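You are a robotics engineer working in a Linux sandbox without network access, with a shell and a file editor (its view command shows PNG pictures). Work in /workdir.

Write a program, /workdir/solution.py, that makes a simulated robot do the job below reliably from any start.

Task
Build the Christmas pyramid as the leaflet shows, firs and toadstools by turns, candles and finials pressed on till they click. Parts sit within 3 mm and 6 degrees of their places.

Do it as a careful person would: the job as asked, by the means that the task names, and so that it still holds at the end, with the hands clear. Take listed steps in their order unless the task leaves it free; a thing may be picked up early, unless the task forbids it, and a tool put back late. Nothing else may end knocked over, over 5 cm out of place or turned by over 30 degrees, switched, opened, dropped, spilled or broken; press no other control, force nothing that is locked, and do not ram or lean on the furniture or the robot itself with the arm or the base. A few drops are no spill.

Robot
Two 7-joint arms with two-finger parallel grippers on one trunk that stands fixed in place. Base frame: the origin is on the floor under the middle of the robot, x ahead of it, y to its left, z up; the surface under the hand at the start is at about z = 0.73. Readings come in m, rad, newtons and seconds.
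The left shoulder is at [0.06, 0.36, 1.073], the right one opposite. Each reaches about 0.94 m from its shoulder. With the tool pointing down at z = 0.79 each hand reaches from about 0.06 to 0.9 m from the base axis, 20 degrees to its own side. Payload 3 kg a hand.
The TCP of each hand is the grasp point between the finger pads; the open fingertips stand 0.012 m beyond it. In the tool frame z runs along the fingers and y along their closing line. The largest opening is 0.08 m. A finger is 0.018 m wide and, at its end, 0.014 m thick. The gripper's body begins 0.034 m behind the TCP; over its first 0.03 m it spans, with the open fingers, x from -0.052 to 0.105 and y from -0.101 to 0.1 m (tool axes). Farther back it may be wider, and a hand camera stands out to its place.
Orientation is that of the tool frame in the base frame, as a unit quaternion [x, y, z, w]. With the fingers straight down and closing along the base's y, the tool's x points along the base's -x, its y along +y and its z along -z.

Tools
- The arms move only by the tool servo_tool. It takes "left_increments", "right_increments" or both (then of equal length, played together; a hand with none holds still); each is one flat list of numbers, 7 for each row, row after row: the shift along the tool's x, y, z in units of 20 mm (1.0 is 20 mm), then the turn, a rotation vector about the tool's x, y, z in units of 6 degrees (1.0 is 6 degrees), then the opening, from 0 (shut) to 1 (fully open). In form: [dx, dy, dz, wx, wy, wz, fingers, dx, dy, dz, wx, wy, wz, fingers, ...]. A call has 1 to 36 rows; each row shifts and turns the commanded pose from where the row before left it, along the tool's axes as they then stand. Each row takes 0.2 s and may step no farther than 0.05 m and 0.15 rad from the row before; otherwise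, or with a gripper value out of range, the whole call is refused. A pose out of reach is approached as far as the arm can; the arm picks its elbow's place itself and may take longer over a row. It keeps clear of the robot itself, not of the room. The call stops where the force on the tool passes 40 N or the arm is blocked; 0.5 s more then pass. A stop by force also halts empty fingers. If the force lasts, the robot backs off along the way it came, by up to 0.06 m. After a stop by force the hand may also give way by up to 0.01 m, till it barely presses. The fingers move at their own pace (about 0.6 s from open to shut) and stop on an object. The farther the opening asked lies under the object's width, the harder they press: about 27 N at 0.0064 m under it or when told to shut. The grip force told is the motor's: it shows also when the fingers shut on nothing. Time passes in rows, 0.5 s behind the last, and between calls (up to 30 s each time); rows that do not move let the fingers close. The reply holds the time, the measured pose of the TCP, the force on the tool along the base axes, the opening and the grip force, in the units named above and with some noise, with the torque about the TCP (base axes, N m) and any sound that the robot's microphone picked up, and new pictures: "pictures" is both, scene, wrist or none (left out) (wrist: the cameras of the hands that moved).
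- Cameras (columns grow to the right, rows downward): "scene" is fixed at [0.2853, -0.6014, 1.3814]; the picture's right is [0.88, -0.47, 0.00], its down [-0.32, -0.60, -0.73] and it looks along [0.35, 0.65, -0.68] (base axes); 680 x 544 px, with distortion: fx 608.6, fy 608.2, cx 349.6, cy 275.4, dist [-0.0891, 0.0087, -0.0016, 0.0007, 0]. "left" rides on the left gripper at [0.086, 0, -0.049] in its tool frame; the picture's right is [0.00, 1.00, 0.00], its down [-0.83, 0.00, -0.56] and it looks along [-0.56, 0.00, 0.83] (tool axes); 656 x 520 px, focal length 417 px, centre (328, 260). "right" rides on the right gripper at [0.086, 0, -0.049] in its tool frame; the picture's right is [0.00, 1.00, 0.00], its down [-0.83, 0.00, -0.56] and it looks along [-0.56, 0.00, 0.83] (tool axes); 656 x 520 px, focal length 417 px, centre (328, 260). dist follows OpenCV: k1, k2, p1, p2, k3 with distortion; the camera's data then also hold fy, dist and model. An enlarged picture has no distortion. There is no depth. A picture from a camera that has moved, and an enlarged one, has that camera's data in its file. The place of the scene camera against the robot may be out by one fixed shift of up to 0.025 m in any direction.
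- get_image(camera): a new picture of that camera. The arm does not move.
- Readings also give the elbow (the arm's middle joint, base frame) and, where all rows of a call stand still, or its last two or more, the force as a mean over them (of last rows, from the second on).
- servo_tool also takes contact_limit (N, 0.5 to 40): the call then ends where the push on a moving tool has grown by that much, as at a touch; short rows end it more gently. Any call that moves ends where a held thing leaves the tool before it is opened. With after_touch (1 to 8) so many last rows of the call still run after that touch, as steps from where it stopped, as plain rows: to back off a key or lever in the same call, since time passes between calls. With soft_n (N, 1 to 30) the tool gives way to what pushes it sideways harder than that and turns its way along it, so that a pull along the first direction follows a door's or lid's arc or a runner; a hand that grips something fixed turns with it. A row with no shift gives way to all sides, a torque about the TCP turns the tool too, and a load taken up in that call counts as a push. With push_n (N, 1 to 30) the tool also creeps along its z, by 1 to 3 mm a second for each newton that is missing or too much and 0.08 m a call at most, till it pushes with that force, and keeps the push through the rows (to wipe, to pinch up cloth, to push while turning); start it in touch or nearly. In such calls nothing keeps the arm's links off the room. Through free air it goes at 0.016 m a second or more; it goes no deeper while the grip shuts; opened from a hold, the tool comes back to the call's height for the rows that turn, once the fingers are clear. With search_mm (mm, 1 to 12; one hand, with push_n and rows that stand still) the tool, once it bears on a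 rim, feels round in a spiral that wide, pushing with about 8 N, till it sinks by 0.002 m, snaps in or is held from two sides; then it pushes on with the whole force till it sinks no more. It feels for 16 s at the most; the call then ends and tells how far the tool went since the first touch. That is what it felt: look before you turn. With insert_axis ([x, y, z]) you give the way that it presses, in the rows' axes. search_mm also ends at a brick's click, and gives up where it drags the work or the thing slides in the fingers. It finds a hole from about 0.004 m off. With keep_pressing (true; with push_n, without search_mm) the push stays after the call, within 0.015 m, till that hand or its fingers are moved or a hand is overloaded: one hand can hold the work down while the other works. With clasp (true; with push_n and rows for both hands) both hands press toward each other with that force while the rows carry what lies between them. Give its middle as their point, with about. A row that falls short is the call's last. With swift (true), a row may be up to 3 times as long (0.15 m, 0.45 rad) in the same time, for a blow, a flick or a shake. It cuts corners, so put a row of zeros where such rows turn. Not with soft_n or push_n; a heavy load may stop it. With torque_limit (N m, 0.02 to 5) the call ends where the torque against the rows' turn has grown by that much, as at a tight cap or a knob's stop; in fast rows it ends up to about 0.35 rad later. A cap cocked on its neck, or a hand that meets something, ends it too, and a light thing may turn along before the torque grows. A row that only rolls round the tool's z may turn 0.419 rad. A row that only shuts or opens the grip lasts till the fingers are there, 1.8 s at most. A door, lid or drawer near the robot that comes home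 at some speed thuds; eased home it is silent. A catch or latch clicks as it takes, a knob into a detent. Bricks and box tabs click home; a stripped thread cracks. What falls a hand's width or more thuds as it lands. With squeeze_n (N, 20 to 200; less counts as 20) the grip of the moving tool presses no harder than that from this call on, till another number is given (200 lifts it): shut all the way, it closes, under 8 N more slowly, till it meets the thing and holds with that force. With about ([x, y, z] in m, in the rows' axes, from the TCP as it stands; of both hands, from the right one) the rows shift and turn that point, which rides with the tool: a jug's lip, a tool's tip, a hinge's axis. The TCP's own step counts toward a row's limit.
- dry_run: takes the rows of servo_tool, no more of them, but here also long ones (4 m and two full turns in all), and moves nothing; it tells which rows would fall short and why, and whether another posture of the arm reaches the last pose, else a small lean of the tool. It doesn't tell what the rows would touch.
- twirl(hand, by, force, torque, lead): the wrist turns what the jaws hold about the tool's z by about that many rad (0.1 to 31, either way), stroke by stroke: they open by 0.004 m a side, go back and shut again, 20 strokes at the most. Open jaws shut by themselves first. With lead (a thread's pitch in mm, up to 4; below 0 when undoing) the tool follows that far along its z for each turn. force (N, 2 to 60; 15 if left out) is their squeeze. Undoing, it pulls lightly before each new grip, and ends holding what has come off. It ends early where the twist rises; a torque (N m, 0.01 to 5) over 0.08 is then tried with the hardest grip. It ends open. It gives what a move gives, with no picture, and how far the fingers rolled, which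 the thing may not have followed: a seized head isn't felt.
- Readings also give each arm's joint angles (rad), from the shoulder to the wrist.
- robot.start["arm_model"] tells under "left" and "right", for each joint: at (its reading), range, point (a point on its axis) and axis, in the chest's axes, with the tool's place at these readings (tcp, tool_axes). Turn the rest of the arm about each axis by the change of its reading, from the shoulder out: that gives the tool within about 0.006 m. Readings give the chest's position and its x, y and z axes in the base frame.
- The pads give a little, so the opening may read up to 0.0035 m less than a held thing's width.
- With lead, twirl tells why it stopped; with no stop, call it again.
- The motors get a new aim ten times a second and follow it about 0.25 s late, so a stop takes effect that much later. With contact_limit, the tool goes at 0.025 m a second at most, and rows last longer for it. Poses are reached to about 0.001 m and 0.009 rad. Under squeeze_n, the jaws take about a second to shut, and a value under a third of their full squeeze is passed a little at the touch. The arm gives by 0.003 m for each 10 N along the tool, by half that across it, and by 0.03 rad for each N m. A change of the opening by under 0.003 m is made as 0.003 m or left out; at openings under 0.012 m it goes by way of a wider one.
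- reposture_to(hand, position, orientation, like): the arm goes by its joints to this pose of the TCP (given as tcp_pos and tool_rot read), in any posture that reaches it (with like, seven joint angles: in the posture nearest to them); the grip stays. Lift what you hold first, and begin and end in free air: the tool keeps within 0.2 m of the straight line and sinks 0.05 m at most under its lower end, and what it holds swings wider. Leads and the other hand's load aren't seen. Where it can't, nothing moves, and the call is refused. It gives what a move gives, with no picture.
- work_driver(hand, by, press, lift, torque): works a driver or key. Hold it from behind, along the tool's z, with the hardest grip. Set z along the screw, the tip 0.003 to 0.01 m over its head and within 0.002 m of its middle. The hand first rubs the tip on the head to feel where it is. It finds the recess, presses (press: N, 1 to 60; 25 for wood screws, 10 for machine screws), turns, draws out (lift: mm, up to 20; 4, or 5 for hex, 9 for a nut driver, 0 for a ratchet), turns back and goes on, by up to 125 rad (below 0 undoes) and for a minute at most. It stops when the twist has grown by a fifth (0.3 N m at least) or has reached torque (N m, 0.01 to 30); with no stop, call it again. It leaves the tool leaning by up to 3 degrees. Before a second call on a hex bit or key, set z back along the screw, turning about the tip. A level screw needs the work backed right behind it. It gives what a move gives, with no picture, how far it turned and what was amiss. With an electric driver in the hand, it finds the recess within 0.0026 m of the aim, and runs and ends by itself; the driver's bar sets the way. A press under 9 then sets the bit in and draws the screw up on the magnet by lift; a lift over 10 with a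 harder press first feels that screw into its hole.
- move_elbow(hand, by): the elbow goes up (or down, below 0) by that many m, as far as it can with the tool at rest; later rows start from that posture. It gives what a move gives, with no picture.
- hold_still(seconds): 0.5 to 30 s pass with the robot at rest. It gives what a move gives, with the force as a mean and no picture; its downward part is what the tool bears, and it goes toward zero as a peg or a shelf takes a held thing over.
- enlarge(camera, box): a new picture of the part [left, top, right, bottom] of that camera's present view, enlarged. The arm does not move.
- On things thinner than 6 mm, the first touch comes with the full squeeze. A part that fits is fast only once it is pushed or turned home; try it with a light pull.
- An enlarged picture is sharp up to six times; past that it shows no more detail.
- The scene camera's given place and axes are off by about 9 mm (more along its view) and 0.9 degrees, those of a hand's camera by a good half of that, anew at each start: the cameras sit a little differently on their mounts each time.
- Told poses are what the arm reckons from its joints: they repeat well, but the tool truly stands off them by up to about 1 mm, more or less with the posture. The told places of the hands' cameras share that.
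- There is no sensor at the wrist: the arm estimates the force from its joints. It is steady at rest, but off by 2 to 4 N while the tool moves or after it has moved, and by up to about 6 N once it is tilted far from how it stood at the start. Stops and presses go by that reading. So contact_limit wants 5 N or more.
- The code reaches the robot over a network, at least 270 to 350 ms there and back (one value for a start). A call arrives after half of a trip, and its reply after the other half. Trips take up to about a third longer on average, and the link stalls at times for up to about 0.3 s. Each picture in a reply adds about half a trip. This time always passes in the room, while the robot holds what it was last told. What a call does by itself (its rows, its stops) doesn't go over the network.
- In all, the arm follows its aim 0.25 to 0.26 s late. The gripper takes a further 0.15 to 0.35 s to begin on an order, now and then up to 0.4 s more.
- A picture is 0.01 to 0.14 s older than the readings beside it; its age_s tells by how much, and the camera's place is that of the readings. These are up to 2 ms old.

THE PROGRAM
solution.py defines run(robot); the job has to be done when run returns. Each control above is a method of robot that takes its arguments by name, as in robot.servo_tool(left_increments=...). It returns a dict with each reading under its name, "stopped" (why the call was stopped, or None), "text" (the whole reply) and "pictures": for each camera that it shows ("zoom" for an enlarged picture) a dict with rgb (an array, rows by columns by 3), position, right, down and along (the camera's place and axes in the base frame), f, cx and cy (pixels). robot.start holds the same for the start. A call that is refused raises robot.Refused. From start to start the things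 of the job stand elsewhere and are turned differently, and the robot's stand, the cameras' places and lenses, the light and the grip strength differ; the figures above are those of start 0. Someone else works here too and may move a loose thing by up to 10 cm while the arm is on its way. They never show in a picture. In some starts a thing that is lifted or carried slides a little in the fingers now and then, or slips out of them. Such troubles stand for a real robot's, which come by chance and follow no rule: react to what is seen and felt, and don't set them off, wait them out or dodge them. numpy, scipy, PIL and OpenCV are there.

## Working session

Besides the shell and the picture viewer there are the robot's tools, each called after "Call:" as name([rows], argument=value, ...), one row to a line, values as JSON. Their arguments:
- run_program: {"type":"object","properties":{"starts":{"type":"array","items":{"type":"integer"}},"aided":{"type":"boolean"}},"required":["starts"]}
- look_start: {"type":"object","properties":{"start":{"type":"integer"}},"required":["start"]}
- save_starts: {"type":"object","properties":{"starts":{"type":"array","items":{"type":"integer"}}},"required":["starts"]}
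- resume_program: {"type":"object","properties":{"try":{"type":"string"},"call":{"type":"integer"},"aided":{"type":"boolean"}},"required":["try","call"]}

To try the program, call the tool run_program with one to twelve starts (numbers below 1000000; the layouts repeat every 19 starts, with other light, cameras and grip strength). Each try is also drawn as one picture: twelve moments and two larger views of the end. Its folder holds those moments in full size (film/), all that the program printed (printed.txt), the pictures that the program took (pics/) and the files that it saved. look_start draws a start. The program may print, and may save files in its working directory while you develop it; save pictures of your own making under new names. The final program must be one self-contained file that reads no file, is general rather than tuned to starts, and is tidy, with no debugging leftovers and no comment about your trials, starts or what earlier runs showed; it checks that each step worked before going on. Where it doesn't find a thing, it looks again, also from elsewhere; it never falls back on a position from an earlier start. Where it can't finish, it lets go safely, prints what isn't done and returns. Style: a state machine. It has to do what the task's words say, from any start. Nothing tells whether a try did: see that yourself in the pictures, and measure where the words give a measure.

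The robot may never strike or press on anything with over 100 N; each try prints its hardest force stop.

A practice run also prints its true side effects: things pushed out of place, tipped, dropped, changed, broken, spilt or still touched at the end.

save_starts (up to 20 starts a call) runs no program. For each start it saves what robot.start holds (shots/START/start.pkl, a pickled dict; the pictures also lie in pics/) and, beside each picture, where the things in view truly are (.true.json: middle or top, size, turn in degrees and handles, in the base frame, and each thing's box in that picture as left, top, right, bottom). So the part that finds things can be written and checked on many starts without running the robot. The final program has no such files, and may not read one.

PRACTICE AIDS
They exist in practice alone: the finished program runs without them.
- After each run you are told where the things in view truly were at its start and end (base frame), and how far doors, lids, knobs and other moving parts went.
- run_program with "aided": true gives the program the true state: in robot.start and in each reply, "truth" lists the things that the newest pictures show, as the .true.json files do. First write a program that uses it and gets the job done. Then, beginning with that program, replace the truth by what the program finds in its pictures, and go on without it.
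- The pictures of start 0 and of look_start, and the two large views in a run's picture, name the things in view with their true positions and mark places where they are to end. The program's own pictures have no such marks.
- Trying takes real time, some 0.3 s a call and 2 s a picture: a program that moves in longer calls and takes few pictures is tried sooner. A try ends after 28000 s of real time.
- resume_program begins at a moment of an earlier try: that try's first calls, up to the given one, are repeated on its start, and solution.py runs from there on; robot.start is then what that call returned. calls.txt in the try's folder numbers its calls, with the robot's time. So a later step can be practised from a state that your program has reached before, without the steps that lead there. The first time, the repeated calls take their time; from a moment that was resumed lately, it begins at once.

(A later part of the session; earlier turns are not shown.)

```bash
cd /workdir && cat src/d_find.py
```

```text
# ------------------------------------------------------------------ finding things

class Thing(Body):
    """A part at a pose. Once it is built in, slot is its place on the pyramid."""

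    def __init__(self, kind, at):
        super().__init__(kind.shape, at)
        self.kind, self.slot, self.score = kind, None, 0.0
        self.failures = collections.Counter()

    @property
    def heart(self):
        return apply(self.pose, self.kind.heart)

    @property
    def balls(self):
        return carried(self.pose, self.kind.balls)

    @property
    def upright(self):
        return self.pose[2, 2] > math.cos(12 * DEG)


class Ground:
    """The table as a grid: where it is, where the boards lie on it, and how high it is everywhere."""

    CELL, CORNER, CELLS = 2.5 * MM, np.array([0.3, -0.8]), (360, 700)
    BOARD_SIZE, HOLDER_HEIGHT = np.array([0.27, 0.24, 0.01]), 14 * MM

    def __init__(self, views):
        self.points = np.dstack([*(np.mgrid[:self.CELLS[0], :self.CELLS[1]] * self.CELL + self.CORNER[:, None, None]),
                                 np.full(self.CELLS, TABLE_TOP)])
        green = cv2.morphologyEx(np.uint8(self.looks(views, 0, [])[..., TABLE] > 0.45), cv2.MORPH_OPEN, np.ones((4, 4)))
        _, labels, stats, _ = cv2.connectedComponentsWithStats(green)
        cells = np.argwhere(green & (stats[labels, cv2.CC_STAT_AREA] * self.CELL ** 2 > 30e-4))
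        if not len(cells):
            raise Trouble("the table is not in view")
        self.table, self.boards = np.zeros((2, *self.CELLS), np.uint8)
        cv2.fillConvexPoly(self.table, cv2.convexHull(cells[:, ::-1].astype(np.int32)), 1)
        looks = self.looks(views, self.BOARD_SIZE[2], [])
        for _ in range(2):
            self.add_board(np.where(self.boards, -1, looks[..., BOARD] - looks[..., TABLE] - 0.5 * (self.table == 0)))
        self.points[..., 2] += self.boards * self.BOARD_SIZE[2]
        self.ceiling = cv2.dilate(self.points[..., 2].copy(), np.ones((3, 3)))
        self.inland = cv2.distanceTransform(self.table, cv2.DIST_L2, 5) * self.CELL

    def looks(self, views, lift, bodies):
        """For each cell, how likely each colour is there, as a mean of the views that show it."""
        votes, seen = np.zeros((*self.CELLS, 8), np.float32), np.zeros((*self.CELLS, 1), np.float32)
        for view in views:
            pixels = view.project(self.points + UP * lift).astype(np.float32)
            shown = cv2.remap(view.uncovered(bodies), pixels, None, cv2.INTER_NEAREST)[..., None]
            votes += shown * cv2.remap(view.colours, pixels, None, cv2.INTER_NEAREST)
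            seen += shown
        return votes / np.maximum(seen, 1)

    def add_board(self, blue):
        size, best = tuple(np.round(self.BOARD_SIZE[1::-1] / self.CELL).astype(int)), (0.2, None)
        for angle in np.arange(-20, 20.1, 1.0):
            turning = cv2.getRotationMatrix2D((self.CELLS[1] / 2, self.CELLS[0] / 2), angle, 1)
            means = cv2.blur(cv2.warpAffine(blue.astype(np.float32), turning, self.CELLS[::-1]), size)
            _, score, _, place = cv2.minMaxLoc(means)
            if score > best[0]:
                corners = cv2.boxPoints((tuple(np.subtract(place, 0.5)), tuple(map(float, np.subtract(size, 1))), 0))
                best = score, cv2.transform(corners[None], cv2.invertAffineTransform(turning))
        if best[1] is not None:
            cv2.fillConvexPoly(self.boards, np.round(best[1] * 16).astype(np.int32), 1, shift=4)

    def add_holders(self, views, things):
        """Raises the ceiling over the wooden rails and holders that are fixed to the boards."""
        wood = np.uint8(self.looks(views, 8 * MM, things)[..., WOOD] > 0.6) & self.boards
        for thing in things:
            if thing.kind in (CANDLE, PILLAR, VANE) and thing.upright:
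                wood[norm(self.points[..., :2] - thing.pose[:2, 3]) < 11 * MM] = 1
        wood = cv2.dilate(cv2.morphologyEx(wood & self.boards, cv2.MORPH_OPEN, np.ones((2, 2))), np.ones((3, 3)))
        self.ceiling[wood > 0] = TABLE_TOP + self.BOARD_SIZE[2] + self.HOLDER_HEIGHT

    def spots(self, pitch, near=None, within=0.0):
        """Points on the table and the boards at about that pitch; all of them, or those near a point."""
        step = max(1, round(pitch / self.CELL))
        points = self.points[::step, ::step][self.table[::step, ::step] > 0]
        return points if near is None else points[norm(points[:, :2] - near[:2]) < within]

    def flat(self, points):
        """How far each point is from the nearest step or edge."""
        steps = cv2.morphologyEx(np.float32(self.ceiling), cv2.MORPH_GRADIENT, np.ones((3, 3))) > MM
        return self.read(cv2.distanceTransform(self.table & ~steps, cv2.DIST_L2, 5), points) * self.CELL

    def read(self, grid, points):
        cells = np.clip(np.round((points[..., :2] - self.CORNER) / self.CELL), 0, np.array(self.CELLS) - 1).astype(int)
        return grid[cells[..., 0], cells[..., 1]]

    def gap(self, sets):
        """For each set of balls, its least gap to the table or a board."""
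        return np.min(sets[..., 2] - sets[..., 3] - self.read(self.ceiling, sets), -1)


def resting(kind, tilt, lift=0.0):
    """The pose in which the kind rests on a level at height 0, tilted toward x, with its heart over the origin."""
    tilted = pose(rot=turn((0, tilt, 0)))
    heart = apply(tilted, kind.heart)
    return shifted(tilted, (-heart[0], -heart[1], lift - apply(tilted, kind.shape.corners)[:, 2].min()))


def spun(angles, poses=np.eye(4), at=np.zeros(3)):
    """The poses turned about the upright through the origin by each of the angles, then shifted."""
    out = np.tile(np.eye(4), np.shape(angles) + (1, 1))
    out[..., 0, 0] = out[..., 1, 1] = np.cos(angles)
    out[..., 1, 0], out[..., 0, 1] = np.sin(angles), -np.sin(angles)
    out[..., :3, 3] = at
    return out @ poses


def lookalikes(kind, at):
    """The poses round the same heart that colours do not tell from the given one, which comes first."""
    rots = [at[:3, :3]]
    if kind is BEAM:
        rots += [at[:3, :3] @ turn((roll * DEG, 0, 0)) for roll in (32, -32, 90)]
    if kind is FINIAL:
        rots += [np.eye(3)] + [turn(UP * angle * DEG) @ turn((0, 97 * DEG, 0)) for angle in range(0, 360, 30)]
    return [pose(apply(at, kind.heart), rot) @ pose(-kind.heart) for rot in rots]


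class Search:
    """Looks for things of one kind in some views: colours suggest poses, and edges confirm them."""

    def __init__(self, kind, views, known):
        self.kind, self.views, self.known = kind, views, list(known)
        self.rng = np.random.default_rng(0)
        self.pitch = max(3 * MM, kind.size / 16)
        screens = [thing for thing in known if thing.kind not in (FOOT, TURNTABLE) or thing.kind.mark == kind.mark]
        self.masks = [view.uncovered(screens) for view in views]

    def votes(self, poses, count):
        """How far the views agree with the kind's colours at each pose, and how much of it they show."""
        skin = self.kind.skin[:count]
        points = skin[:, :3] @ np.swapaxes(poses[:, :3, :3], 1, 2) + poses[:, None, :3, 3]
        normals = skin[:, 3:6] @ np.swapaxes(poses[:, :3, :3], 1, 2)
        agreed, shown = np.zeros((2, len(poses)))
        for view, mask in zip(self.views, self.masks):
            near = np.flatnonzero(view.inside(view.project(poses[:, :3, 3]), -60 - 2000 * self.kind.size))
            facing = np.sum(normals[near] * (view.eye - points[near]), 2) > 0
            weights = view.lookup(mask, points[near]) * facing / np.maximum(facing.sum(1, keepdims=True), 1)
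            odds = np.maximum(view.lookup(view.colours, points[near], skin[:, 6].astype(int)),
                              view.lookup(view.colours, points[near], self.kind.mark) / 2)
            agreed[near] += np.sum(weights * odds, 1)
            shown[near] += weights.sum(1)
        return agreed, shown

    def evidence(self, poses, count):
        agreed, shown = self.votes(poses, count)
        return (agreed - 0.5 * shown) / np.sqrt(shown + 0.5)

    def in_the_open(self, hearts):
        """Whether it is mostly the table, a board or a known thing that shows round each of the points."""
        ring, balance = hearts[:, None] + Shape.ring(1, 0.5) * (self.kind.size + 8 * MM), 0
        for view in self.views:
            bare = view.lookup(view.colours, ring, TABLE) + view.lookup(view.colours, ring, BOARD)
            balance += 0.55 * view.inside(view.project(ring)) - view.lookup(view.uncovered(self.known), ring) * (1 - bare)
        return balance.sum(1) > 0

    def guesses(self, spots, rests):
        """Poses at the spots of the ground, for each way that the kind can rest, the likeliest first."""
        kind, found = self.kind, []
        marks = [cv2.dilate(view.colours[..., kind.mark] * mask, np.ones((5, 5), np.uint8))
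                 for view, mask in zip(self.views, self.masks)]
        for tilt, lift in rests:
            rest = resting(kind, tilt, lift)
            hearts = spots + apply(rest, kind.heart)
            votes = sum(view.lookup(mark, hearts) - 0.45 * view.lookup(mask, hearts)
                        for view, mark, mask in zip(self.views, marks, self.masks))
            best = np.argsort(-votes)[:np.sum(votes > 0.2)]
            if kind.mark == RED:
                best = best[self.in_the_open(hearts[best])]
            span = 2 * math.pi if tilt else kind.period
            angles = np.arange(-span / 2, span / 2, min(0.3, 2.5 * self.pitch / kind.size)) if span else np.zeros(1)
            at = spots[best[:1200 if tilt else 2500]]
            found.append(spun(np.tile(angles, len(at)), rest, np.repeat(at, len(angles), 0)))
        poses = np.vstack(found)
        for count, keep in ((12, 4000), (70, 1500)):
            poses = poses[np.argsort(-self.evidence(poses, count))[:keep]]
        return poses

    def sharpen(self, start):
        """Shifts and turns a pose to where the colours agree best."""
        for spread in (1, 0.6, 0.35):
            heart = apply(start, self.kind.heart)
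            steps = self.rng.normal(size=(120, 4)) * spread * self.pitch * (1, 1, 0.1, 2.5 / self.kind.size)
            best = steps[np.argsort(-self.evidence(spun(steps[:, 3], shifted(start, -heart), heart + steps[:, :3]),
                                                   160))[:12]].mean(0)
            start = spun(best[3], shifted(start, -heart), heart + best[:3])
        return start

    def confirm(self, start, rough=False, leaning=4):
        """The thing fitted to the edges from that pose on, with a score from 0 to 1."""
        kind, thing = self.kind, Thing(self.kind, start)
        shown = [np.mean(view.lookup(mask, apply(start, kind.skin[:40, :3]))) / norm(view.eye - thing.heart)
                 for view, mask in zip(self.views, self.masks)]
        views = [self.views[k] for k in np.argsort(shown)[:-5:-1] if shown[k] > 0.3 * max(shown)]
        leaning *= {FOOT: 0.08, LEAFLET: 0.25, BEAM: 2.5}.get(kind, 1)

        def fit(reach):
            plays = [([thing], Play(pose(thing.heart), (4, 4, 3 if len(views) > 1 else 1), (leaning, leaning, 10)))]
            plays += [([view], Play(view.tool, 0.5, 0)) for view in views[1:]]
            done = Fit([(thing, view) for view in views], plays, self.known, reach)
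            for view in views[1:]:
                view.pose = done.first[view]
            return done.quality(thing)

        if not views:
            return thing
        if kind in (FOOT, TURNTABLE) and rough:
            steps = np.mgrid[-8:9, -8:9, :1].reshape(3, -1).T * kind.size / 35
            poses = shifted(np.tile(start, (len(steps), 1, 1)), steps)
            thing.pose = poses[np.argmax(edge_scores(thing, views, poses, self.known, blur=2.5))]
            fit(self.pitch)
            turned = [thing.pose @ spin(angle) for angle in np.arange(0, kind.period, 6 * DEG)]
            thing.pose = max(turned, key=lambda at: edge_scores(Body(kind.shape, at), views[:2], at[None], blur=2)[0])
        tried = []
        for thing.pose in lookalikes(kind, thing.pose) if rough else [thing.pose]:
            fit(1.5 * self.pitch)
            tried.append((fit(1.5 * MM), thing.pose))
            if tried[-1][0] > 0.9:
                break
        quality, thing.pose = max(tried, key=lambda item: item[0])
        agreed, shown = self.votes(thing.pose[None], 200)
        thing.score = quality * min(1.0, agreed[0] / (shown[0] + 0.05) / 0.7)
        return thing

    def best(self, spots, rests, least=0.55, ghosts=()):
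        """The best confirmed thing that stands clear of the known ones, or None. Near ghosts it has to fit well."""
        poses, found = self.guesses(spots, rests), []
        hearts = poses[:, :3, :3] @ self.kind.heart + poses[:, :3, 3]
        ways = poses[:, :3, 0 if self.kind in (BEAM, LEAFLET) else 2]
        fresh = self.evidence(poses, 70) > 0
        while fresh.any() and len(found) < 8:
            k = np.argmax(fresh)
            alike = np.abs(ways @ ways[k]) if self.kind is BEAM else ways @ ways[k] + 2 * (self.kind is FINIAL)
            fresh &= (norm(hearts - hearts[k]) > 3.5 * self.pitch) | (alike < 0.85)
            thing = self.confirm(self.sharpen(poses[k]), rough=True)
            if (any(ball_gap(thing.balls[None], other.balls)[0] < -14 * MM for other in self.known)
                    or thing.score < 0.75 and any(norm(thing.heart - ghost) < 0.02 for ghost in ghosts)):
                thing.score = 0.0
            found.append(thing)
            if thing.score > max(0.7, 0.88 - 0.04 * len(found)):
                break
        best = max(found, key=lambda item: item.score, default=None)
        return best if best and best.score > least else None


def refit(thing, view, others, poses, play):
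    """Fits a thing that is most likely at its pose, but may be at one of the other poses; gives the quality."""
    scores = edge_scores(thing, [view], poses, others, blur=2)
    ends = poses[:, :3, :3] @ (thing.shape.corners[[0, -1]]).T + poses[:, :3, 3:]
    starts, tried = [thing.pose], []
    for _ in range(2):
        best = np.argmax(scores)
        starts.append(poses[best])
        scores[np.abs(ends - ends[best]).max((1, 2)) < 4 * MM] = -1
    for bonus, thing.pose in zip((0.04, 0, 0), starts):
        quality = Fit([(thing, view)], [([thing], play)], others, 2.5 * MM).quality(thing)
        tried.append((quality + bonus, quality, thing.pose))
    _, quality, thing.pose = max(tried, key=lambda item: item[0])
    return quality


class Slot:
    """A place for a part: a point, in mm, of the part that holds it."""

    def __init__(self, holder, point, number=0):
        self.holder, self.point, self.number = holder, np.multiply(point, MM), number

    @property
    def pose(self):
        return pose(apply(self.holder.pose, self.point)) @ spin(yaw_of(self.holder.pose))


class Scene:
    """What stands on the table. built lists the parts of the pyramid so far, the foot first."""

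    KINDS = FOOT, LEAFLET, TURNTABLE, VANE, BEAM, PILLAR, TOADSTOOL, CANDLE, FIR, FINIAL

    def __init__(self, ground):
        self.ground, self.things, self.built, self.ghosts = ground, [], [], []

    def loose(self, kind):
        return [thing for thing in self.things if thing.kind is kind and thing not in self.built]

    def placed(self, *kinds):
        return [thing for thing in self.built if thing.kind in kinds]

    def others(self, thing):
        return [other for other in self.things if other is not thing]

    def balls(self, without=None):
        return np.vstack([np.zeros((0, 4))] + [thing.balls for thing in self.others(without)])

    def riders(self, thing):
        """A built part with all that it carries."""
        return [thing] + [rider for other in self.built[1:] if other.slot.holder is thing for rider in self.riders(other)]

    def move(self, thing, motion):
        for rider in self.riders(thing):
            rider.pose = motion @ rider.pose

    def twist(self, angle):
        turntable = self.placed(TURNTABLE)[0]
        self.move(turntable, turntable.pose @ spin(angle) @ inverse(turntable.pose))

    def forget(self, thing):
        lost = self.riders(thing)
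        self.things, self.built = ([other for other in group if other not in lost] for group in (self.things, self.built))

    def missing(self):
        return [kind for kind in self.KINDS if sum(thing.kind is kind for thing in self.things) < kind.count]

    def slots(self, kind):
        """The free places for that kind. Firs and toadstools take the turntable's seats by turns."""
        holder, points = PLACES.get(kind, (None, ()))
        slots = [Slot(thing, point, number) for thing in self.placed(holder) for number, point in enumerate(points)]
        for thing in self.placed(FIR, TOADSTOOL) if kind in (FIR, TOADSTOOL) else ():
            slots = [slot for slot in slots if (slot.number - thing.slot.number) % 2 == (thing.kind is not kind)]
        return [slot for slot in slots
                if all(norm(slot.pose[:3, 3] - thing.pose[:3, 3]) > 0.02 for thing in self.placed(kind))]

    def beam_target(self, over_rod):
        """Where the beam has to be, seen from above, to go over the rod's tip or over the tenons."""
        low, high = (apply(pillar.pose, UP * PILLAR_TOP * MM) for pillar in self.placed(PILLAR))
        middle = apply(self.placed(TURNTABLE)[0].pose, UP * ROD_TOP * MM) if over_rod else (low + high) / 2
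        height = (low + high)[2] / 2 - (PILLAR_TOP - SHOULDER) * MM
        return pose((*middle[:2], height)) @ spin(math.atan2(high[1] - low[1], high[0] - low[0]))

    def straighten(self):
        """Sets the built parts to their exact places on the foot."""
        self.move(self.built[0], levelled(self.built[0].pose) @ inverse(self.built[0].pose))
        for thing in self.built[1:]:
            thing.pose = pose(thing.slot.pose[:3, 3]) @ spin(yaw_of(thing.pose))

    def sight(self, view):
        """Fits the pyramid to the view; tells whether it stands about where it was thought to."""
        foot, turntables = self.built[0], self.placed(TURNTABLE)
        for reach in (4 * MM, 9 * MM):
            self.straighten()
            plays = [(self.riders(pillar), Play(pillar.pose, (0.2, 0.2, 0), (0.4, 0.4, 0))) for pillar in self.placed(PILLAR)]
            plays += [(self.riders(turntable), Play(turntable.pose, 0, (0.7, 0.7, 5))) for turntable in turntables]
            plays += [(self.built, Play(foot.pose, (4, 4, 1), (0.15, 0.15, 3)))]
            fit = Fit([(thing, view) for thing in self.built], plays, self.things, reach)
            quality = fit.quality(*self.built)
            if turntables and len(self.built) < 6 and fit.counts[turntables[0], view] > 50:
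                angles = np.arange(-44, 45, 4) * DEG
                scores = [edge_scores(Body(TURNTABLE.shape, at), [view], at[None], self.others(turntables[0]), 1)[0]
                          for at in turntables[0].pose @ spun(angles)]
                if max(scores) > scores[len(angles) // 2] + 0.02:
                    self.twist(angles[np.argmax(scores)])
                    continue
            if quality > 0.6:
                break
        return quality > 0.45

    def settle(self, thing):
        """Puts a thing that stands nearly as it can rest exactly so."""
        floor = self.ground.read(self.ground.points[..., 2], thing.pose[:3, 3])
        for tilt, lift in thing.kind.rests:
            if not tilt and thing.pose[2, 2] > math.cos(8 * DEG) and abs(thing.pose[2, 3] - floor - lift) < 4 * MM:
                middle = apply(thing.pose, thing.kind.middle)
                thing.pose = pose((*middle[:2], floor + lift)) @ spin(yaw_of(thing.pose))

    def spots(self, search, near=None, within=0.0):
        """Points on which the searched kind may lie: on the ground, on the foot and the turntable, and in its places."""
        spots = [self.ground.spots(search.pitch)] + [slot.pose[None, :3, 3] for slot in self.slots(search.kind)]
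        for thing in self.placed(FOOT, TURNTABLE):
            radius, top = (0.092, FOOT_TOP) if thing.kind is FOOT else (0.054, DISC_TOP)
            spots.append(self.ground.spots(search.pitch, thing.pose[:3, 3], radius))
            spots[-1][:, 2] = thing.pose[2, 3] + top * MM
        spots = np.vstack(spots)
        return spots if near is None else spots[norm(spots[:, :2] - near[:2]) < within]

    def close_look(self, thing, view):
        """Finds a loose thing anew in a view from near by; tells whether it shows there."""
        search = Search(thing.kind, [view], self.others(thing))
        found = search.confirm(thing.pose, leaning=0.5 if thing.pose[2, 2] > math.cos(0.1 * DEG) else 4)
        rivals = [search.confirm(thing.pose, rough=True)] if found.score < 0.7 or thing.kind is FINIAL else []
        if max(rival.score for rival in rivals + [found]) < 0.55:
            rivals.append(search.best(self.spots(search, thing.heart, 0.13), thing.kind.rests, 0.65))
        for rival in filter(None, rivals):
            if rival.score > found.score + 0.08:
                found = rival
        if found.score > 0.45:
            thing.pose = found.pose
        return found.score > 0.45

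    def revise(self, thing, views, known):
        """Checks a thing against the views, if they show it. A pyramid that has been shifted is followed."""
        search = Search(thing.kind, views, [other for other in known if other is not thing])
        if thing.kind is LEAFLET or search.votes(thing.pose[None], 100)[1][0] < 0.9:
            return
        found = search.confirm(thing.pose)
        if found.score < 0.6 and thing in self.built[:1]:
            search = Search(FOOT, views, [other for other in known if other not in self.built])
            found = search.best(self.ground.spots(search.pitch, thing.heart, 0.15), FOOT.rests, found.score) or found
        if thing in self.built[:1]:
            self.move(thing, matched(thing.pose, found.pose, False) @ inverse(thing.pose) if found.score > 0.3 else np.eye(4))
            self.straighten()
        elif found.score < (0.35 if thing.slot else 0.6) or thing.slot and norm(found.heart - thing.heart) > 7 * MM:
            self.forget(thing)
        elif not thing.slot:
            thing.pose = found.pose
            self.settle(thing)

    def take_stock(self, views, held=None, leaning=False):
        """Brings the things up to date with the views: drops those that are gone and looks for those missing."""
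        for thing in dict.fromkeys(self.built + self.things):
            if thing in self.others(held):
                self.revise(thing, views, self.others(held))
        for kind in self.KINDS:
            while kind in self.missing():
                search = Search(kind, views, self.others(held))
                leans = [(tilt * DEG, 0) for tilt in (20, 40, 60, 75, 120, 180) if leaning and kind.plug]
                found = search.best(self.spots(search), kind.rests + leans, ghosts=self.ghosts)
                if not found:
                    break
                self.settle(found)
                self.things.append(found)

    def seated(self, kind):
        """A loose thing of that kind that sits in a free place, with that place; or None."""
        for thing, slot in itertools.product(self.loose(kind), self.slots(kind)):
            distance, angle = apart(thing.pose, matched(thing.pose, slot.pose, kind.turned))
            if distance < 3 * MM and angle < 5 * DEG:
                return thing, slot
        return None

    def build_in(self, thing, slot):
        thing.slot = slot
        self.built.append(thing)
```

```bash
cd /workdir && cat src/e_arm.py src/f_plan.py
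```

```text
# ------------------------------------------------------------------ the arms' geometry

class Chain:
    """The joints of one arm."""

    EASY = np.array([0.0, 0.3, 0.0, 1.9, 0.0, 1.2, -0.8])

    def __init__(self, start, hand):
        model = start["arm_model"][hand]
        chest = pose(start["chest position"], Rotation.from_matrix(np.array(start["chest axes"]).T).as_matrix())
        self.zero = np.array(model["at"])
        self.low, self.high = (np.array(model["range"]) + (0.14, -0.14)).T
        self.low[3] = 0.72
        self.points = apply(chest, model["point"])
        self.axes = unit(model["axis"]) @ chest[:3, :3].T
        self.cross = np.array([np.cross(np.eye(3), axis) for axis in self.axes])
        self.tool = chest @ pose(model["tcp"], Rotation.from_matrix(np.array(model["tool_axes"]).T).as_matrix())
        self.samples = np.random.default_rng(0).uniform((-1.2, -0.6, -0.7, 0.9, -1.9, -0.4, -3.5),
                                                        (1.2, 1.3, 0.7, 2.7, 1.9, 2.4, 1.9), (12000, 7))
        tools = self.forward(self.samples)[0]
        self.samples = self.samples[(np.abs(tools[:, 2, 3] - 0.92) < 0.25) & (tools[:, 0, 3] > 0.25)]
        self.features = self.describe(self.forward(self.samples)[0])

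    @staticmethod
    def describe(tools):
        return np.hstack([tools[:, :3, 3] * 4, tools[:, :3, 0], tools[:, :3, 2]]).astype(np.float32)

    def forward(self, joints):
        """For rows of joint angles: the tool's poses, and a point and the direction of each joint's axis."""
        joints = np.atleast_2d(joints)
        moved = np.tile(np.eye(4), (len(joints), 1, 1))
        points, axes = np.empty((2, len(joints), 7, 3))
        for i, cross in enumerate(self.cross):
            rot = moved[:, :3, :3]
            points[:, i], axes[:, i] = rot @ self.points[i] + moved[:, :3, 3], rot @ self.axes[i]
            angle = (joints[:, i] - self.zero[i])[:, None, None]
            moved[:, :3, :3] = rot @ (np.eye(3) + np.sin(angle) * cross + (1 - np.cos(angle)) * (cross @ cross))
            moved[:, :3, 3] = points[:, i] - moved[:, :3, :3] @ self.points[i]
        return moved @ self.tool, points, axes

    def solve(self, targets, seeds=None):
        """Joint angles for the tool's poses, and which were reached. From seeds, the joints move least."""
        targets = np.reshape(targets, (-1, 4, 4))
        if seeds is None:
            nearness = self.describe(targets) @ self.features.T - np.sum(self.features ** 2, 1) / 2
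            joints, easing = self.samples[np.argmax(nearness, 1)], np.r_[np.full(14, 0.3), np.zeros(8)]
        else:
            joints, easing = np.array(np.broadcast_to(seeds, (len(targets), 7))), np.zeros(12)
        for ease in easing:
            tools, points, axes = self.forward(joints)
            error = np.hstack([targets[:, :3, 3] - tools[:, :3, 3],
                               np.cross(tools[:, :3, :3], targets[:, :3, :3], axis=1).sum(2) * 0.15])
            across = np.concatenate([np.cross(axes, tools[:, None, :3, 3] - points), axes * 0.3], 2)
            free = np.where((joints <= self.low) | (joints >= self.high), 0.05, 1.0)[:, :, None]
            jacobian = np.swapaxes(across, 1, 2)
            drift = -ease * self.strain(joints)[1][:, :, None]
            step = drift + across * free @ np.linalg.solve(jacobian @ (across * free) + np.eye(6) * 1e-4,
                                                           error[:, :, None] - jacobian @ drift)
            step = step[:, :, 0] / np.maximum(1, np.abs(step).max(1) / 0.4)
            joints = np.clip(joints + step, self.low, self.high)
        return joints, norm(error) < 0.3 * MM

    def strain(self, joints):
        """How awkward postures are, and the slope of that."""
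        weights = np.array([0.1, 0, 0.5, 0, 0.1, 0, 0.02])
        under, over = np.maximum(self.low + 0.35 - joints, 0), np.maximum(joints - self.high + 0.35, 0)
        cost = np.sum(weights * (joints - self.EASY) ** 2 / 2 + 4 * (under ** 2 + over ** 2) / 2, -1)
        return cost, weights * (joints - self.EASY) + 4 * (over - under)

    def links(self, joints):
        """Balls round the elbow, the forearm and the wrist."""
        tools, points, _ = self.forward(joints)
        head = tools[:, :3, 3] - tools[:, :3, 2] * 0.205
        line = [points[:, 3] + (points[:, 5] - points[:, 3]) * share for share in np.linspace(0, 1, 7)]
        middles = np.stack(line + [(points[:, 5] + head) / 2, head], 1)
        return np.concatenate([middles, np.broadcast_to([[0.08]] * 7 + [[0.07]] * 2, (len(tools), 9, 1))], 2)


def hand_boxes(opening):
    """The +y half of a hand as rounded boxes in the tool's frame, with room to spare: middles, halves, radii."""
    o = opening / 2 / MM
    rows = np.array([(-7, 7, o + 2, o + 12, -5, 10, 3), (-8, 8, o + 5, o + 18, -14, -5, 3.5),
                     (-9, 9, o + 10, o + 24, -34, -14, 4), (-27, 27, -1, 97, -100, -39, 8),
                     (-40, 40, -1, 92, -160, -105, 10), (-51, 0, -1, 17, -80, -44, 4),
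                     (40, 75, -1, 1, -82, -66, 12), (83, 91, -1, 5, -62, -54, 18)]) * MM
    low, high = rows[:, 0:6:2], rows[:, 1:6:2]
    return (low + high) / 2, (high - low) / 2, rows[:, 6]


def hand_gap(tools, opening, balls, first_box=0):
    """For each of the tool's poses, the least gap between the hand and the balls."""
    gap = np.full(len(tools), 0.1)
    if len(tools) and len(balls):
        low, high = tools[:, :3, 3].min(0) - 0.2, tools[:, :3, 3].max(0) + 0.2
        balls = balls[np.all((balls[:, :3] > low) & (balls[:, :3] < high), 1)].astype(np.float32)
        local = (balls[:, :3] - tools[:, None, :3, 3].astype(np.float32)) @ tools[:, :3, :3].astype(np.float32)
        x, y, z = local[..., 0], np.abs(local[..., 1]), local[..., 2]
        for middle, half, radius in list(zip(*(part.astype(np.float32) for part in hand_boxes(opening))))[first_box:]:
            squares = sum(np.maximum(np.abs(v - m) - h, 0) ** 2 for v, m, h in zip((x, y, z), middle, half))
            gap = np.minimum(gap, np.min(np.sqrt(squares) - balls[:, 3], 1, initial=1) - radius)
    return gap


def hand_corners(opening):
    """Balls at the corners of the hand's boxes, in the tool's frame."""
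    middles, halves, radii = hand_boxes(opening)
    signs = np.array(list(itertools.product((-1, 1), repeat=3)))
    half = np.column_stack([(middles[:, None] + halves[:, None] * signs).reshape(-1, 3), np.repeat(radii, 8)])
    return np.vstack([half, half * (1, -1, 1, 1)])


def carried(poses, balls):
    """The balls as they stand at each of the poses."""
    middles = balls[:, :3] @ np.swapaxes(poses[..., :3, :3], -1, -2) + poses[..., None, :3, 3]
    return np.concatenate([middles, np.broadcast_to(balls[:, 3:], middles.shape[:-1] + (1,))], -1)


def ball_gap(sets, balls):
    """For each set of balls, its least gap to the other balls."""
    gap = np.full(len(sets), 0.1)
    if sets.size and len(balls):
        reach = sets[..., 3].max() + balls[:, 3].max() + 0.03
        low, high = sets[..., :3].min((0, 1)) - reach, sets[..., :3].max((0, 1)) + reach
        balls = balls[np.all((balls[:, :3] > low) & (balls[:, :3] < high), 1)]
        squares = np.sum(sets[..., :3] ** 2, -1)[..., None] + np.sum(balls[:, :3] ** 2, 1) - 2 * sets[..., :3] @ balls[:, :3].T
        gap = np.min(np.sqrt(np.maximum(squares, 0)) - balls[:, 3] - sets[..., 3:], (1, 2), initial=0.1)
    return gap


def tool_frame(bearing, tilt, camera_up=False):
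    """The fingers lean by tilt from straight down toward the bearing; the camera is behind them, or else ahead."""
    way = heading(bearing)
    z = math.sin(tilt) * way - math.cos(tilt) * UP
    x = (math.cos(tilt) * way + math.sin(tilt) * UP) * (1 if camera_up else -1)
    return np.column_stack([x, np.cross(z, x), z])


# ------------------------------------------------------------------ planning

FINGER_ROOM, LETTING_GO, TRAVEL_GAP = 6 * MM, 4 * MM, 16 * MM


class Grasp:
    """The tool's pose in a part's frame, and the part's width between the pads. Only firm ones serve for building."""

    def __init__(self, tool, width, cost=0.0, firm=True):
        self.tool, self.width, self.cost, self.firm = tool, width, cost, firm


@functools.lru_cache(maxsize=None)
def grasps(kind):
    """All the ways to hold a kind, but for the turn about its axis."""
    found = []

    def add(point, rot, *details):
        found.append(Grasp(pose(np.multiply(point, MM) - rot[:, 2] * 3 * MM, rot), *details))

    leans = [(0, False)] + list(itertools.product(np.arange(15, 140, 15) * DEG, (False, True)))
    for (rank, (height, width)), (lean, camera_up) in itertools.product(enumerate(kind.grips), leans):
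        rot, cost, height = tool_frame(0, lean, camera_up), 0.4 * rank + 0.5 * lean ** 2, height / MM
        if kind is FOOT:
            for k in range(12 * (lean < 40 * DEG)):
                add(UP * (height + 4 * math.sin(lean)), tool_frame(k * 15 * DEG, lean, camera_up), width, cost)
        elif kind is BEAM:
            for along in (-60, -45, -30, 0, 30) * int(lean < 50 * DEG):
                add((along, 0, height + 5 + 4 * math.sin(lean)), rot, width, cost)
        else:
            add((0, 0, height), rot, width, cost)
            for out in (3, 5.5) * int(lean > 20 * DEG and kind is not VANE):
                add((-out, 0, height), rot, width, cost + 0.1 * out)
    if kind is FINIAL:
        for out in (0, 3, 5.5):
            add((-out, 0, 11.5), np.array([[0, 0, 1.0], [1, 0, 0], [0, 1, 0]]), 23 * MM, 2, False)
    return [grasp for grasp in found if hand_gap(grasp.tool[None], grasp.width + 2 * FINGER_ROOM, kind.balls) > -0.5 * MM]


class Way:
    """How a hand holds a part at one place: the tool's pose, and its posture when it hovers over that by rise."""

    def __init__(self, hand, grasp, tool, room, rise, joints, cost):
        self.hand, self.grasp, self.tool, self.rise, self.joints, self.cost = hand, grasp, tool, rise, joints, cost
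        self.opening = grasp.width + 2 * room


class Goal:
    """A pose to bring a part to: a slot of the pyramid, or else a free spot."""

    def __init__(self, at, slot=None, cost=0.0):
        self.pose, self.slot, self.cost = at, slot, cost


class Carry:
    """A thing, how it is picked up, and how it is set down at a goal; or, for the turntable, how far it is twisted."""

    def __init__(self, thing, pick, goal, place, later=0.0, twist=0.0):
        self.thing, self.pick, self.goal, self.place, self.twist = thing, pick, goal, place, twist
        self.cost = pick.cost + place.cost + goal.cost + later + thing.failures[pick.hand, pick.grasp]


def cheapest(options):
    return min(filter(None, options), key=lambda option: option.cost, default=None)


class Planner:
    """Works out how the hands can take things and get about in the scene."""

    def __init__(self, scene, hands):
        self.scene, self.hands = scene, hands

    def hand_room(self, tools, opening, balls):
        """The least gap between the hand at each pose and the ground or the balls."""
        return np.minimum(self.scene.ground.gap(carried(tools, hand_corners(opening))), hand_gap(tools, opening, balls))

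    def room(self, sets, balls):
        return np.minimum(self.scene.ground.gap(sets), ball_gap(sets, balls))

    def ways(self, hand, thing, at, room, before):
        """The best way for each grasp of the thing at that pose, with that room beside each pad.

        before gives the grasps to try, each with the posture from which the arm comes.
        """
        kind, balls, chain, choice = thing.kind, self.scene.balls(thing), hand.chain, list(before)
        if norm(at[:3, 3] - chain.points[0]) > 1.03 or not choice:
            return {}
        spins = np.array([0, math.pi])
        if kind.turned:
            tilt = angle_between(UP, at[:3, 2])
            at = pose(at[:3, 3], turn(UP * math.atan2(at[1, 2], at[0, 2])) @ turn((0, tilt, 0)))
            spins = np.arange(0, 360, 15 if tilt < 0.5 else 5) * DEG
        which = np.repeat(np.arange(len(choice)), len(spins))
        widths, costs = np.array([(grasp.width, grasp.cost) for grasp in choice])[which].T
        tools = at @ spun(np.resize(spins, len(which)), np.array([grasp.tool for grasp in choice])[which])
        keep = np.flatnonzero((tools[:, 2, 2] < 0.05) & (np.abs(tools[:, 2, 1]) < (0.8 if kind is BEAM else 0.4)))
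        own = carried(at, kind.balls)
        rises = np.maximum(np.max(own[:, 2] + own[:, 3]) + 35 * MM - tools[:, 2, 3], max(kind.plug + 25 * MM, 50 * MM))
        gaps = np.full(len(tools), 0.1)
        for share in (0, 0.25, 0.5, 0.75, 1):
            for width in np.unique(widths[keep]):
                same = keep[widths[keep] == width]
                raised = shifted(tools[same], np.outer(rises[same] * share, UP))
                gaps[same] = np.minimum(gaps[same], self.hand_room(raised, width + 2 * room, balls) - 4 * MM * share)
            keep = keep[gaps[keep] > 0]
        if not len(keep):
            return {}
        low, reached = chain.solve(tools[keep])
        keep, low = keep[reached], low[reached]
        if not len(keep):
            return {}
        high, reached = chain.solve(shifted(tools[keep], np.outer(rises[keep], UP)), low)
        reached &= np.minimum(self.room(chain.links(low), balls), self.room(chain.links(high), balls)) > 5 * MM
        total = (costs[keep] / 2 + np.maximum(chain.strain(low)[0], chain.strain(high)[0])
                 + 2 * np.maximum(1 - gaps[keep] / (7 * MM), 0) ** 2 + 3 * tools[keep, 2, 1] ** 2
                 + 0.06 * norm(high - np.array(list(before.values()))[which[keep]]))
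        return {choice[which[k]]: Way(hand, choice[which[k]], tools[k], room, rises[k], high[i], total[i])
                for i in np.argsort(-total) for k in [keep[i]] if reached[i]}

    def picks(self, hand, thing, at=None, choice=None):
        """The ways to pick the thing up, with less room beside the pads where there is no other. Held, it has one."""
        if hand.load is thing and at is None:
            grasp = Grasp(inverse(hand.grasp), hand.opening)
            return {grasp: Way(hand, grasp, hand.tool, 0, 0, hand.joints, 0)}
        if at is None and any(other.load for other in self.hands):
            return {}
        at, before = thing.pose if at is None else at, dict.fromkeys(choice or grasps(thing.kind), hand.joints)
        ways = self.ways(hand, thing, at, FINGER_ROOM, before)
        if not ways or cheapest(ways.values()).cost > 1.5:
            for grasp, way in self.ways(hand, thing, at, FINGER_ROOM / 2, before).items():
                way.cost += 1
                ways[grasp] = cheapest([way, ways.get(grasp)])
        return ways

    def places(self, hand, thing, goal, picks):
        loose = [other.balls for other in self.scene.others(thing) if not other.slot and other.kind is not FOOT]
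        if any(ball_gap(carried(goal.pose, thing.kind.balls)[None], balls) < -3 * MM for balls in loose):
            return {}
        before = {grasp: way.joints for grasp, way in picks.items() if grasp.firm or not goal.slot}
        return self.ways(hand, thing, goal.pose, LETTING_GO, before)

    def direct(self, picks, goals):
        """The best way to take one of the things to one of the goals in one grasp."""
        return cheapest(Carry(thing, ways[grasp], goal, place) for (hand, thing), ways in picks.items() for goal in goals
                        for grasp, place in self.places(hand, thing, goal, ways).items())

    def relay(self, thing, picks, goals):
        """The best way to set the thing down on a free spot from which one more grasp takes it to a goal."""
        kind, found, ends = thing.kind, [], {hand: {} for hand in self.hands}
        for hand, goal in itertools.product(self.hands, goals):
            firm = {grasp: hand.joints for grasp in grasps(kind) if grasp.firm}
            for grasp, way in self.ways(hand, thing, goal.pose, LETTING_GO, firm).items():
                ends[hand][grasp] = cheapest([way, ends[hand].get(grasp)])
        rests = [resting(kind, 0)] * (kind in (FIR, TOADSTOOL, CANDLE, FINIAL, VANE))
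        if kind is not VANE:
            rests += list(spun(np.arange(8) * 45 * DEG, resting(kind, kind.rests[-1 if kind is TURNTABLE else 1][0])))
        for spot, rest in itertools.product(self.free_spots(thing), rests):
            rolls = kind in (CANDLE, PILLAR) and rest[2, 2] < 0.9
            goal = Goal(shifted(rest, spot), cost=norm(spot - thing.heart) + 2 * rolls)
            firsts = [(picks[hand, thing][grasp], way) for hand in self.hands
                      for grasp, way in self.places(hand, thing, goal, picks[hand, thing]).items()]
            seconds = [way.cost + ends[hand][grasp].cost for hand in self.hands if firsts and ends[hand]
                       for grasp, way in self.ways(hand, thing, goal.pose, FINGER_ROOM,
                                                   dict.fromkeys(ends[hand], hand.joints)).items()]
            found += [Carry(thing, pick, goal, place, min(seconds, default=20) - 1) for pick, place in firsts]
        return cheapest(found)

    def twisting(self, angle):
        """How to turn the turntable by its rod, or None."""
        turntable, found = self.scene.placed(TURNTABLE)[0], []
        for hand in self.hands:
            for way in self.picks(hand, turntable, choice=grasps(TURNTABLE)[:1] + grasps(TURNTABLE)[1:3]).values():
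                for twist in (angle, angle - math.copysign(2 * math.pi, angle)):
                    joints, balls = way.joints, self.scene.balls(turntable)
                    for tool in twist_path(way.tool, turntable, twist):
                        joints, reached = hand.chain.solve(tool, joints)
                        if not reached or self.hand_room(tool[None], way.opening, balls) < 3 * MM:
                            break
                    else:
                        found.append(Carry(turntable, way, Goal(None, cost=0.1 * abs(twist)), way, twist=twist))
        return cheapest(found)

    def next_move(self, kind):
        """The carry that best brings a part of that kind on toward its place, or None."""
        def goals():
            return [Goal(slot.pose, slot) for slot in self.scene.slots(kind)]

        picks = {(hand, thing): self.picks(hand, thing) for hand in self.hands for thing in self.scene.loose(kind)}
        best, ends = self.direct(picks, goals()), goals()
        if kind in (FIR, TOADSTOOL) and (not best or best.cost > 2):
            for angle in np.array([1, -1, 2, -2, 3, -3, 4]) * 45 * DEG:
                self.scene.twist(angle)
                after, ends = self.direct(picks, goals()), ends + goals()
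                self.scene.twist(-angle)
                if after and (not best or after.cost + (0.2 if best.twist else 1) < best.cost):
                    twist = self.twisting(angle)
                    if twist:
                        best, twist.cost = twist, after.cost
        if not best or best.cost > 4.5:
            best = cheapest([best] + [self.relay(thing, picks, ends) for thing in self.scene.loose(kind)[:2]])
        return best

    def foot_move(self):
        """How to bring the foot to a clear spot of the bare table in easy reach of both arms; None if it may stay."""
        ground, foot = self.scene.ground, self.scene.loose(FOOT)[0]
        spots = ground.spots(10 * MM, foot.pose[:3, 3], 0.2)
        spots = spots[(ground.flat(spots) > 0.104) & (ground.read(ground.inland, spots) > 0.112) & (spots[:, 2] == TABLE_TOP)]
        room = self.elbow_room(spots, foot) - 0.096
        spots, room = spots[room > 8 * MM], room[room > 8 * MM]
        left, right = (norm(spots[:, :2] - hand.chain.points[0, :2]) for hand in self.hands)
        spot = spots[np.argmin(0.4 * left + 0.6 * right + 1.5 * np.maximum(0.04 - room, 0))] if len(spots) else foot.pose[:3, 3]
        goal = Goal(pose(spot) @ spin(-10 * DEG))
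        distance, angle = apart(foot.pose, matched(foot.pose, goal.pose, False))
        if distance > 15 * MM or angle > 20 * DEG or any(hand.load for hand in self.hands):
            return self.direct({(hand, foot): self.picks(hand, foot) for hand in self.hands}, [goal])
        return None

    def elbow_room(self, spots, thing):
        """How far the spots are from all other things, seen from above."""
        balls = self.scene.balls(thing)
        return np.array([np.min(norm(balls[:, :2] - spot[:2]) - balls[:, 3], initial=1) for spot in spots])

    def free_spots(self, thing, count=4):
        """Level spots, apart from each other, with room for the thing and a hand."""
        ground, size, chosen = self.scene.ground, thing.kind.size, []
        spots = ground.spots(15 * MM)
        spots = spots[(ground.flat(spots) > size + 12 * MM) & (ground.read(ground.inland, spots) > size + 35 * MM)
                      & (spots[:, 0] < 0.9)]
        room = self.elbow_room(spots, thing) - size
        worth = np.minimum(room, 0.08) - 0.25 * norm(spots[:, :2] - (0.3, thing.heart[1] / 2))
        for k in np.argsort(-worth):
            if room[k] > 20 * MM and len(chosen) < count and all(norm(spots[k] - spot) > 0.11 for spot in chosen):
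                chosen.append(spots[k])
        return chosen

    def viewpoint(self, hand, point, bearing, tilt, distance):
        """A clear posture from which the camera looks at the point, as near as can be to the given view; or None."""
        changes = sorted(itertools.product((0, 1, -1, 2, -2), (0, 1, 2, 3, 4.5), (0, 1, 2, 3)), key=lambda c: sum(map(abs, c)))
        rots = [tool_frame(bearing + a * 15 * DEG, tilt + b * 10 * DEG) for a, b, _ in changes]
        joints, reached = hand.chain.solve([pose(point - rot @ (LENS[:3, 2] * (distance + 0.04 * c) + LENS[:3, 3]), rot)
                                            for rot, (_, _, c) in zip(rots, changes)])
        reached &= self.clearances(hand, joints, self.scene.balls(hand.load))[1] > 25 * MM
        return joints[np.argmax(reached)] if reached.any() else None

    def clearances(self, hand, joints, balls):
        """For rows of joint angles: the tool's poses, and the least gap of the arm, the hand and its load."""
        tools = hand.chain.forward(joints)[0]
        gaps = np.minimum(self.hand_room(tools, hand.opening, balls), self.room(hand.chain.links(joints), balls))
        if hand.load:
            gaps = np.minimum(gaps, self.room(carried(tools @ hand.grasp, hand.load.kind.balls), balls))
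        return tools, gaps

    def passable(self, hand, a, b, balls, ends, end_gaps):
        """Whether the arm can go straight from posture to posture. Near the route's ends, smaller gaps will do."""
        count = 3 + int(np.abs(b - a) @ (0.7, 0.7, 0.4, 0.5, 0.3, 0.3, 0.13) / 0.02)
        shares = np.linspace(0, 1, count)[:, None]
        points = hand.chain.forward(a + (b - a) * shares)[0][:, :3, 3]
        line = points[0] + (points[-1] - points[0]) * shares
        if points[:, 2].min() < line[:, 2].min() - 0.035 or norm(points - line).max() > 0.15:
            return False
        for part in np.array_split(np.arange(count), 1 + count // 10):
            gaps = self.clearances(hand, a + (b - a) * shares[part], balls)[1]
            eased = end_gaps - 2 * MM + 0.12 * norm(points[part, None] - ends)
            if np.any(gaps < np.minimum(TRAVEL_GAP, eased.min(1))):
                return False
        return True

    def route(self, hand, goal, barred=()):
        """The postures through which the arm gets to the goal posture, or None. None of barred may be the first."""
        balls = np.vstack([self.scene.balls(hand.load)] + [other.balls() for other in self.hands if other is not hand])
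        nodes = np.array([hand.joints, goal])
        tools, end_gaps = self.clearances(hand, nodes, balls)
        end_gaps[1] = max(end_gaps[1], 2 * MM)
        seeds = [hand.joints + (goal - hand.joints) * share for share in (0, 1, 0.25, 0.5, 0.75)]
        middles = hand.chain.forward(seeds)[0]
        middles[2:, :3, 3] = [blend(*tools, share)[:3, 3] for share in (0.25, 0.5, 0.75)]
        lifts = [(0, 0, 0.04), (0, 0, 0.09), (0, 0, 0.15), (-0.03, 0, 0.22), (-0.12, 0, 0.12), (-0.12, 0, 0.28)]
        nodes = np.vstack([nodes, hand.chain.solve([shifted(middles, lift) for lift in lifts], seeds * len(lifts))[0]])
        points = hand.chain.forward(nodes)[0][:, :3, 3]
        costs = 0.5 + np.abs(nodes[:, None] - nodes).max(2) + 2 * norm(points[:, None] - points)
        costs[:, 2:][:, self.clearances(hand, nodes[2:], balls)[1] < min(TRAVEL_GAP, end_gaps.min() - 2 * MM)] = np.inf
        costs[0, [k for k, node in enumerate(nodes) if any(np.allclose(node, bar) for bar in barred)]] = np.inf
        open_edges = set()
        for _ in range(150):
            lengths, before = dijkstra(costs, indices=0, return_predecessors=True)
            if np.isinf(lengths[1]):
                break
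            path = [1]
            while path[0]:
                path.insert(0, before[path[0]])
            for edge in zip(path, path[1:]):
                if edge not in open_edges and not self.passable(hand, *nodes[list(edge)], balls, points[:2], end_gaps):
                    costs[edge] = np.inf
                    break
                open_edges.add(edge)
            else:
                return nodes[path[1:]]
        return None


def twist_path(tool, turntable, angle):
    """The tool's poses as it turns the turntable."""
    axis = pose(turntable.pose[:3, 3])
    return axis @ spun(np.linspace(0, angle, 2 + int(abs(angle) / 0.3))[1:], inverse(axis) @ tool)
```

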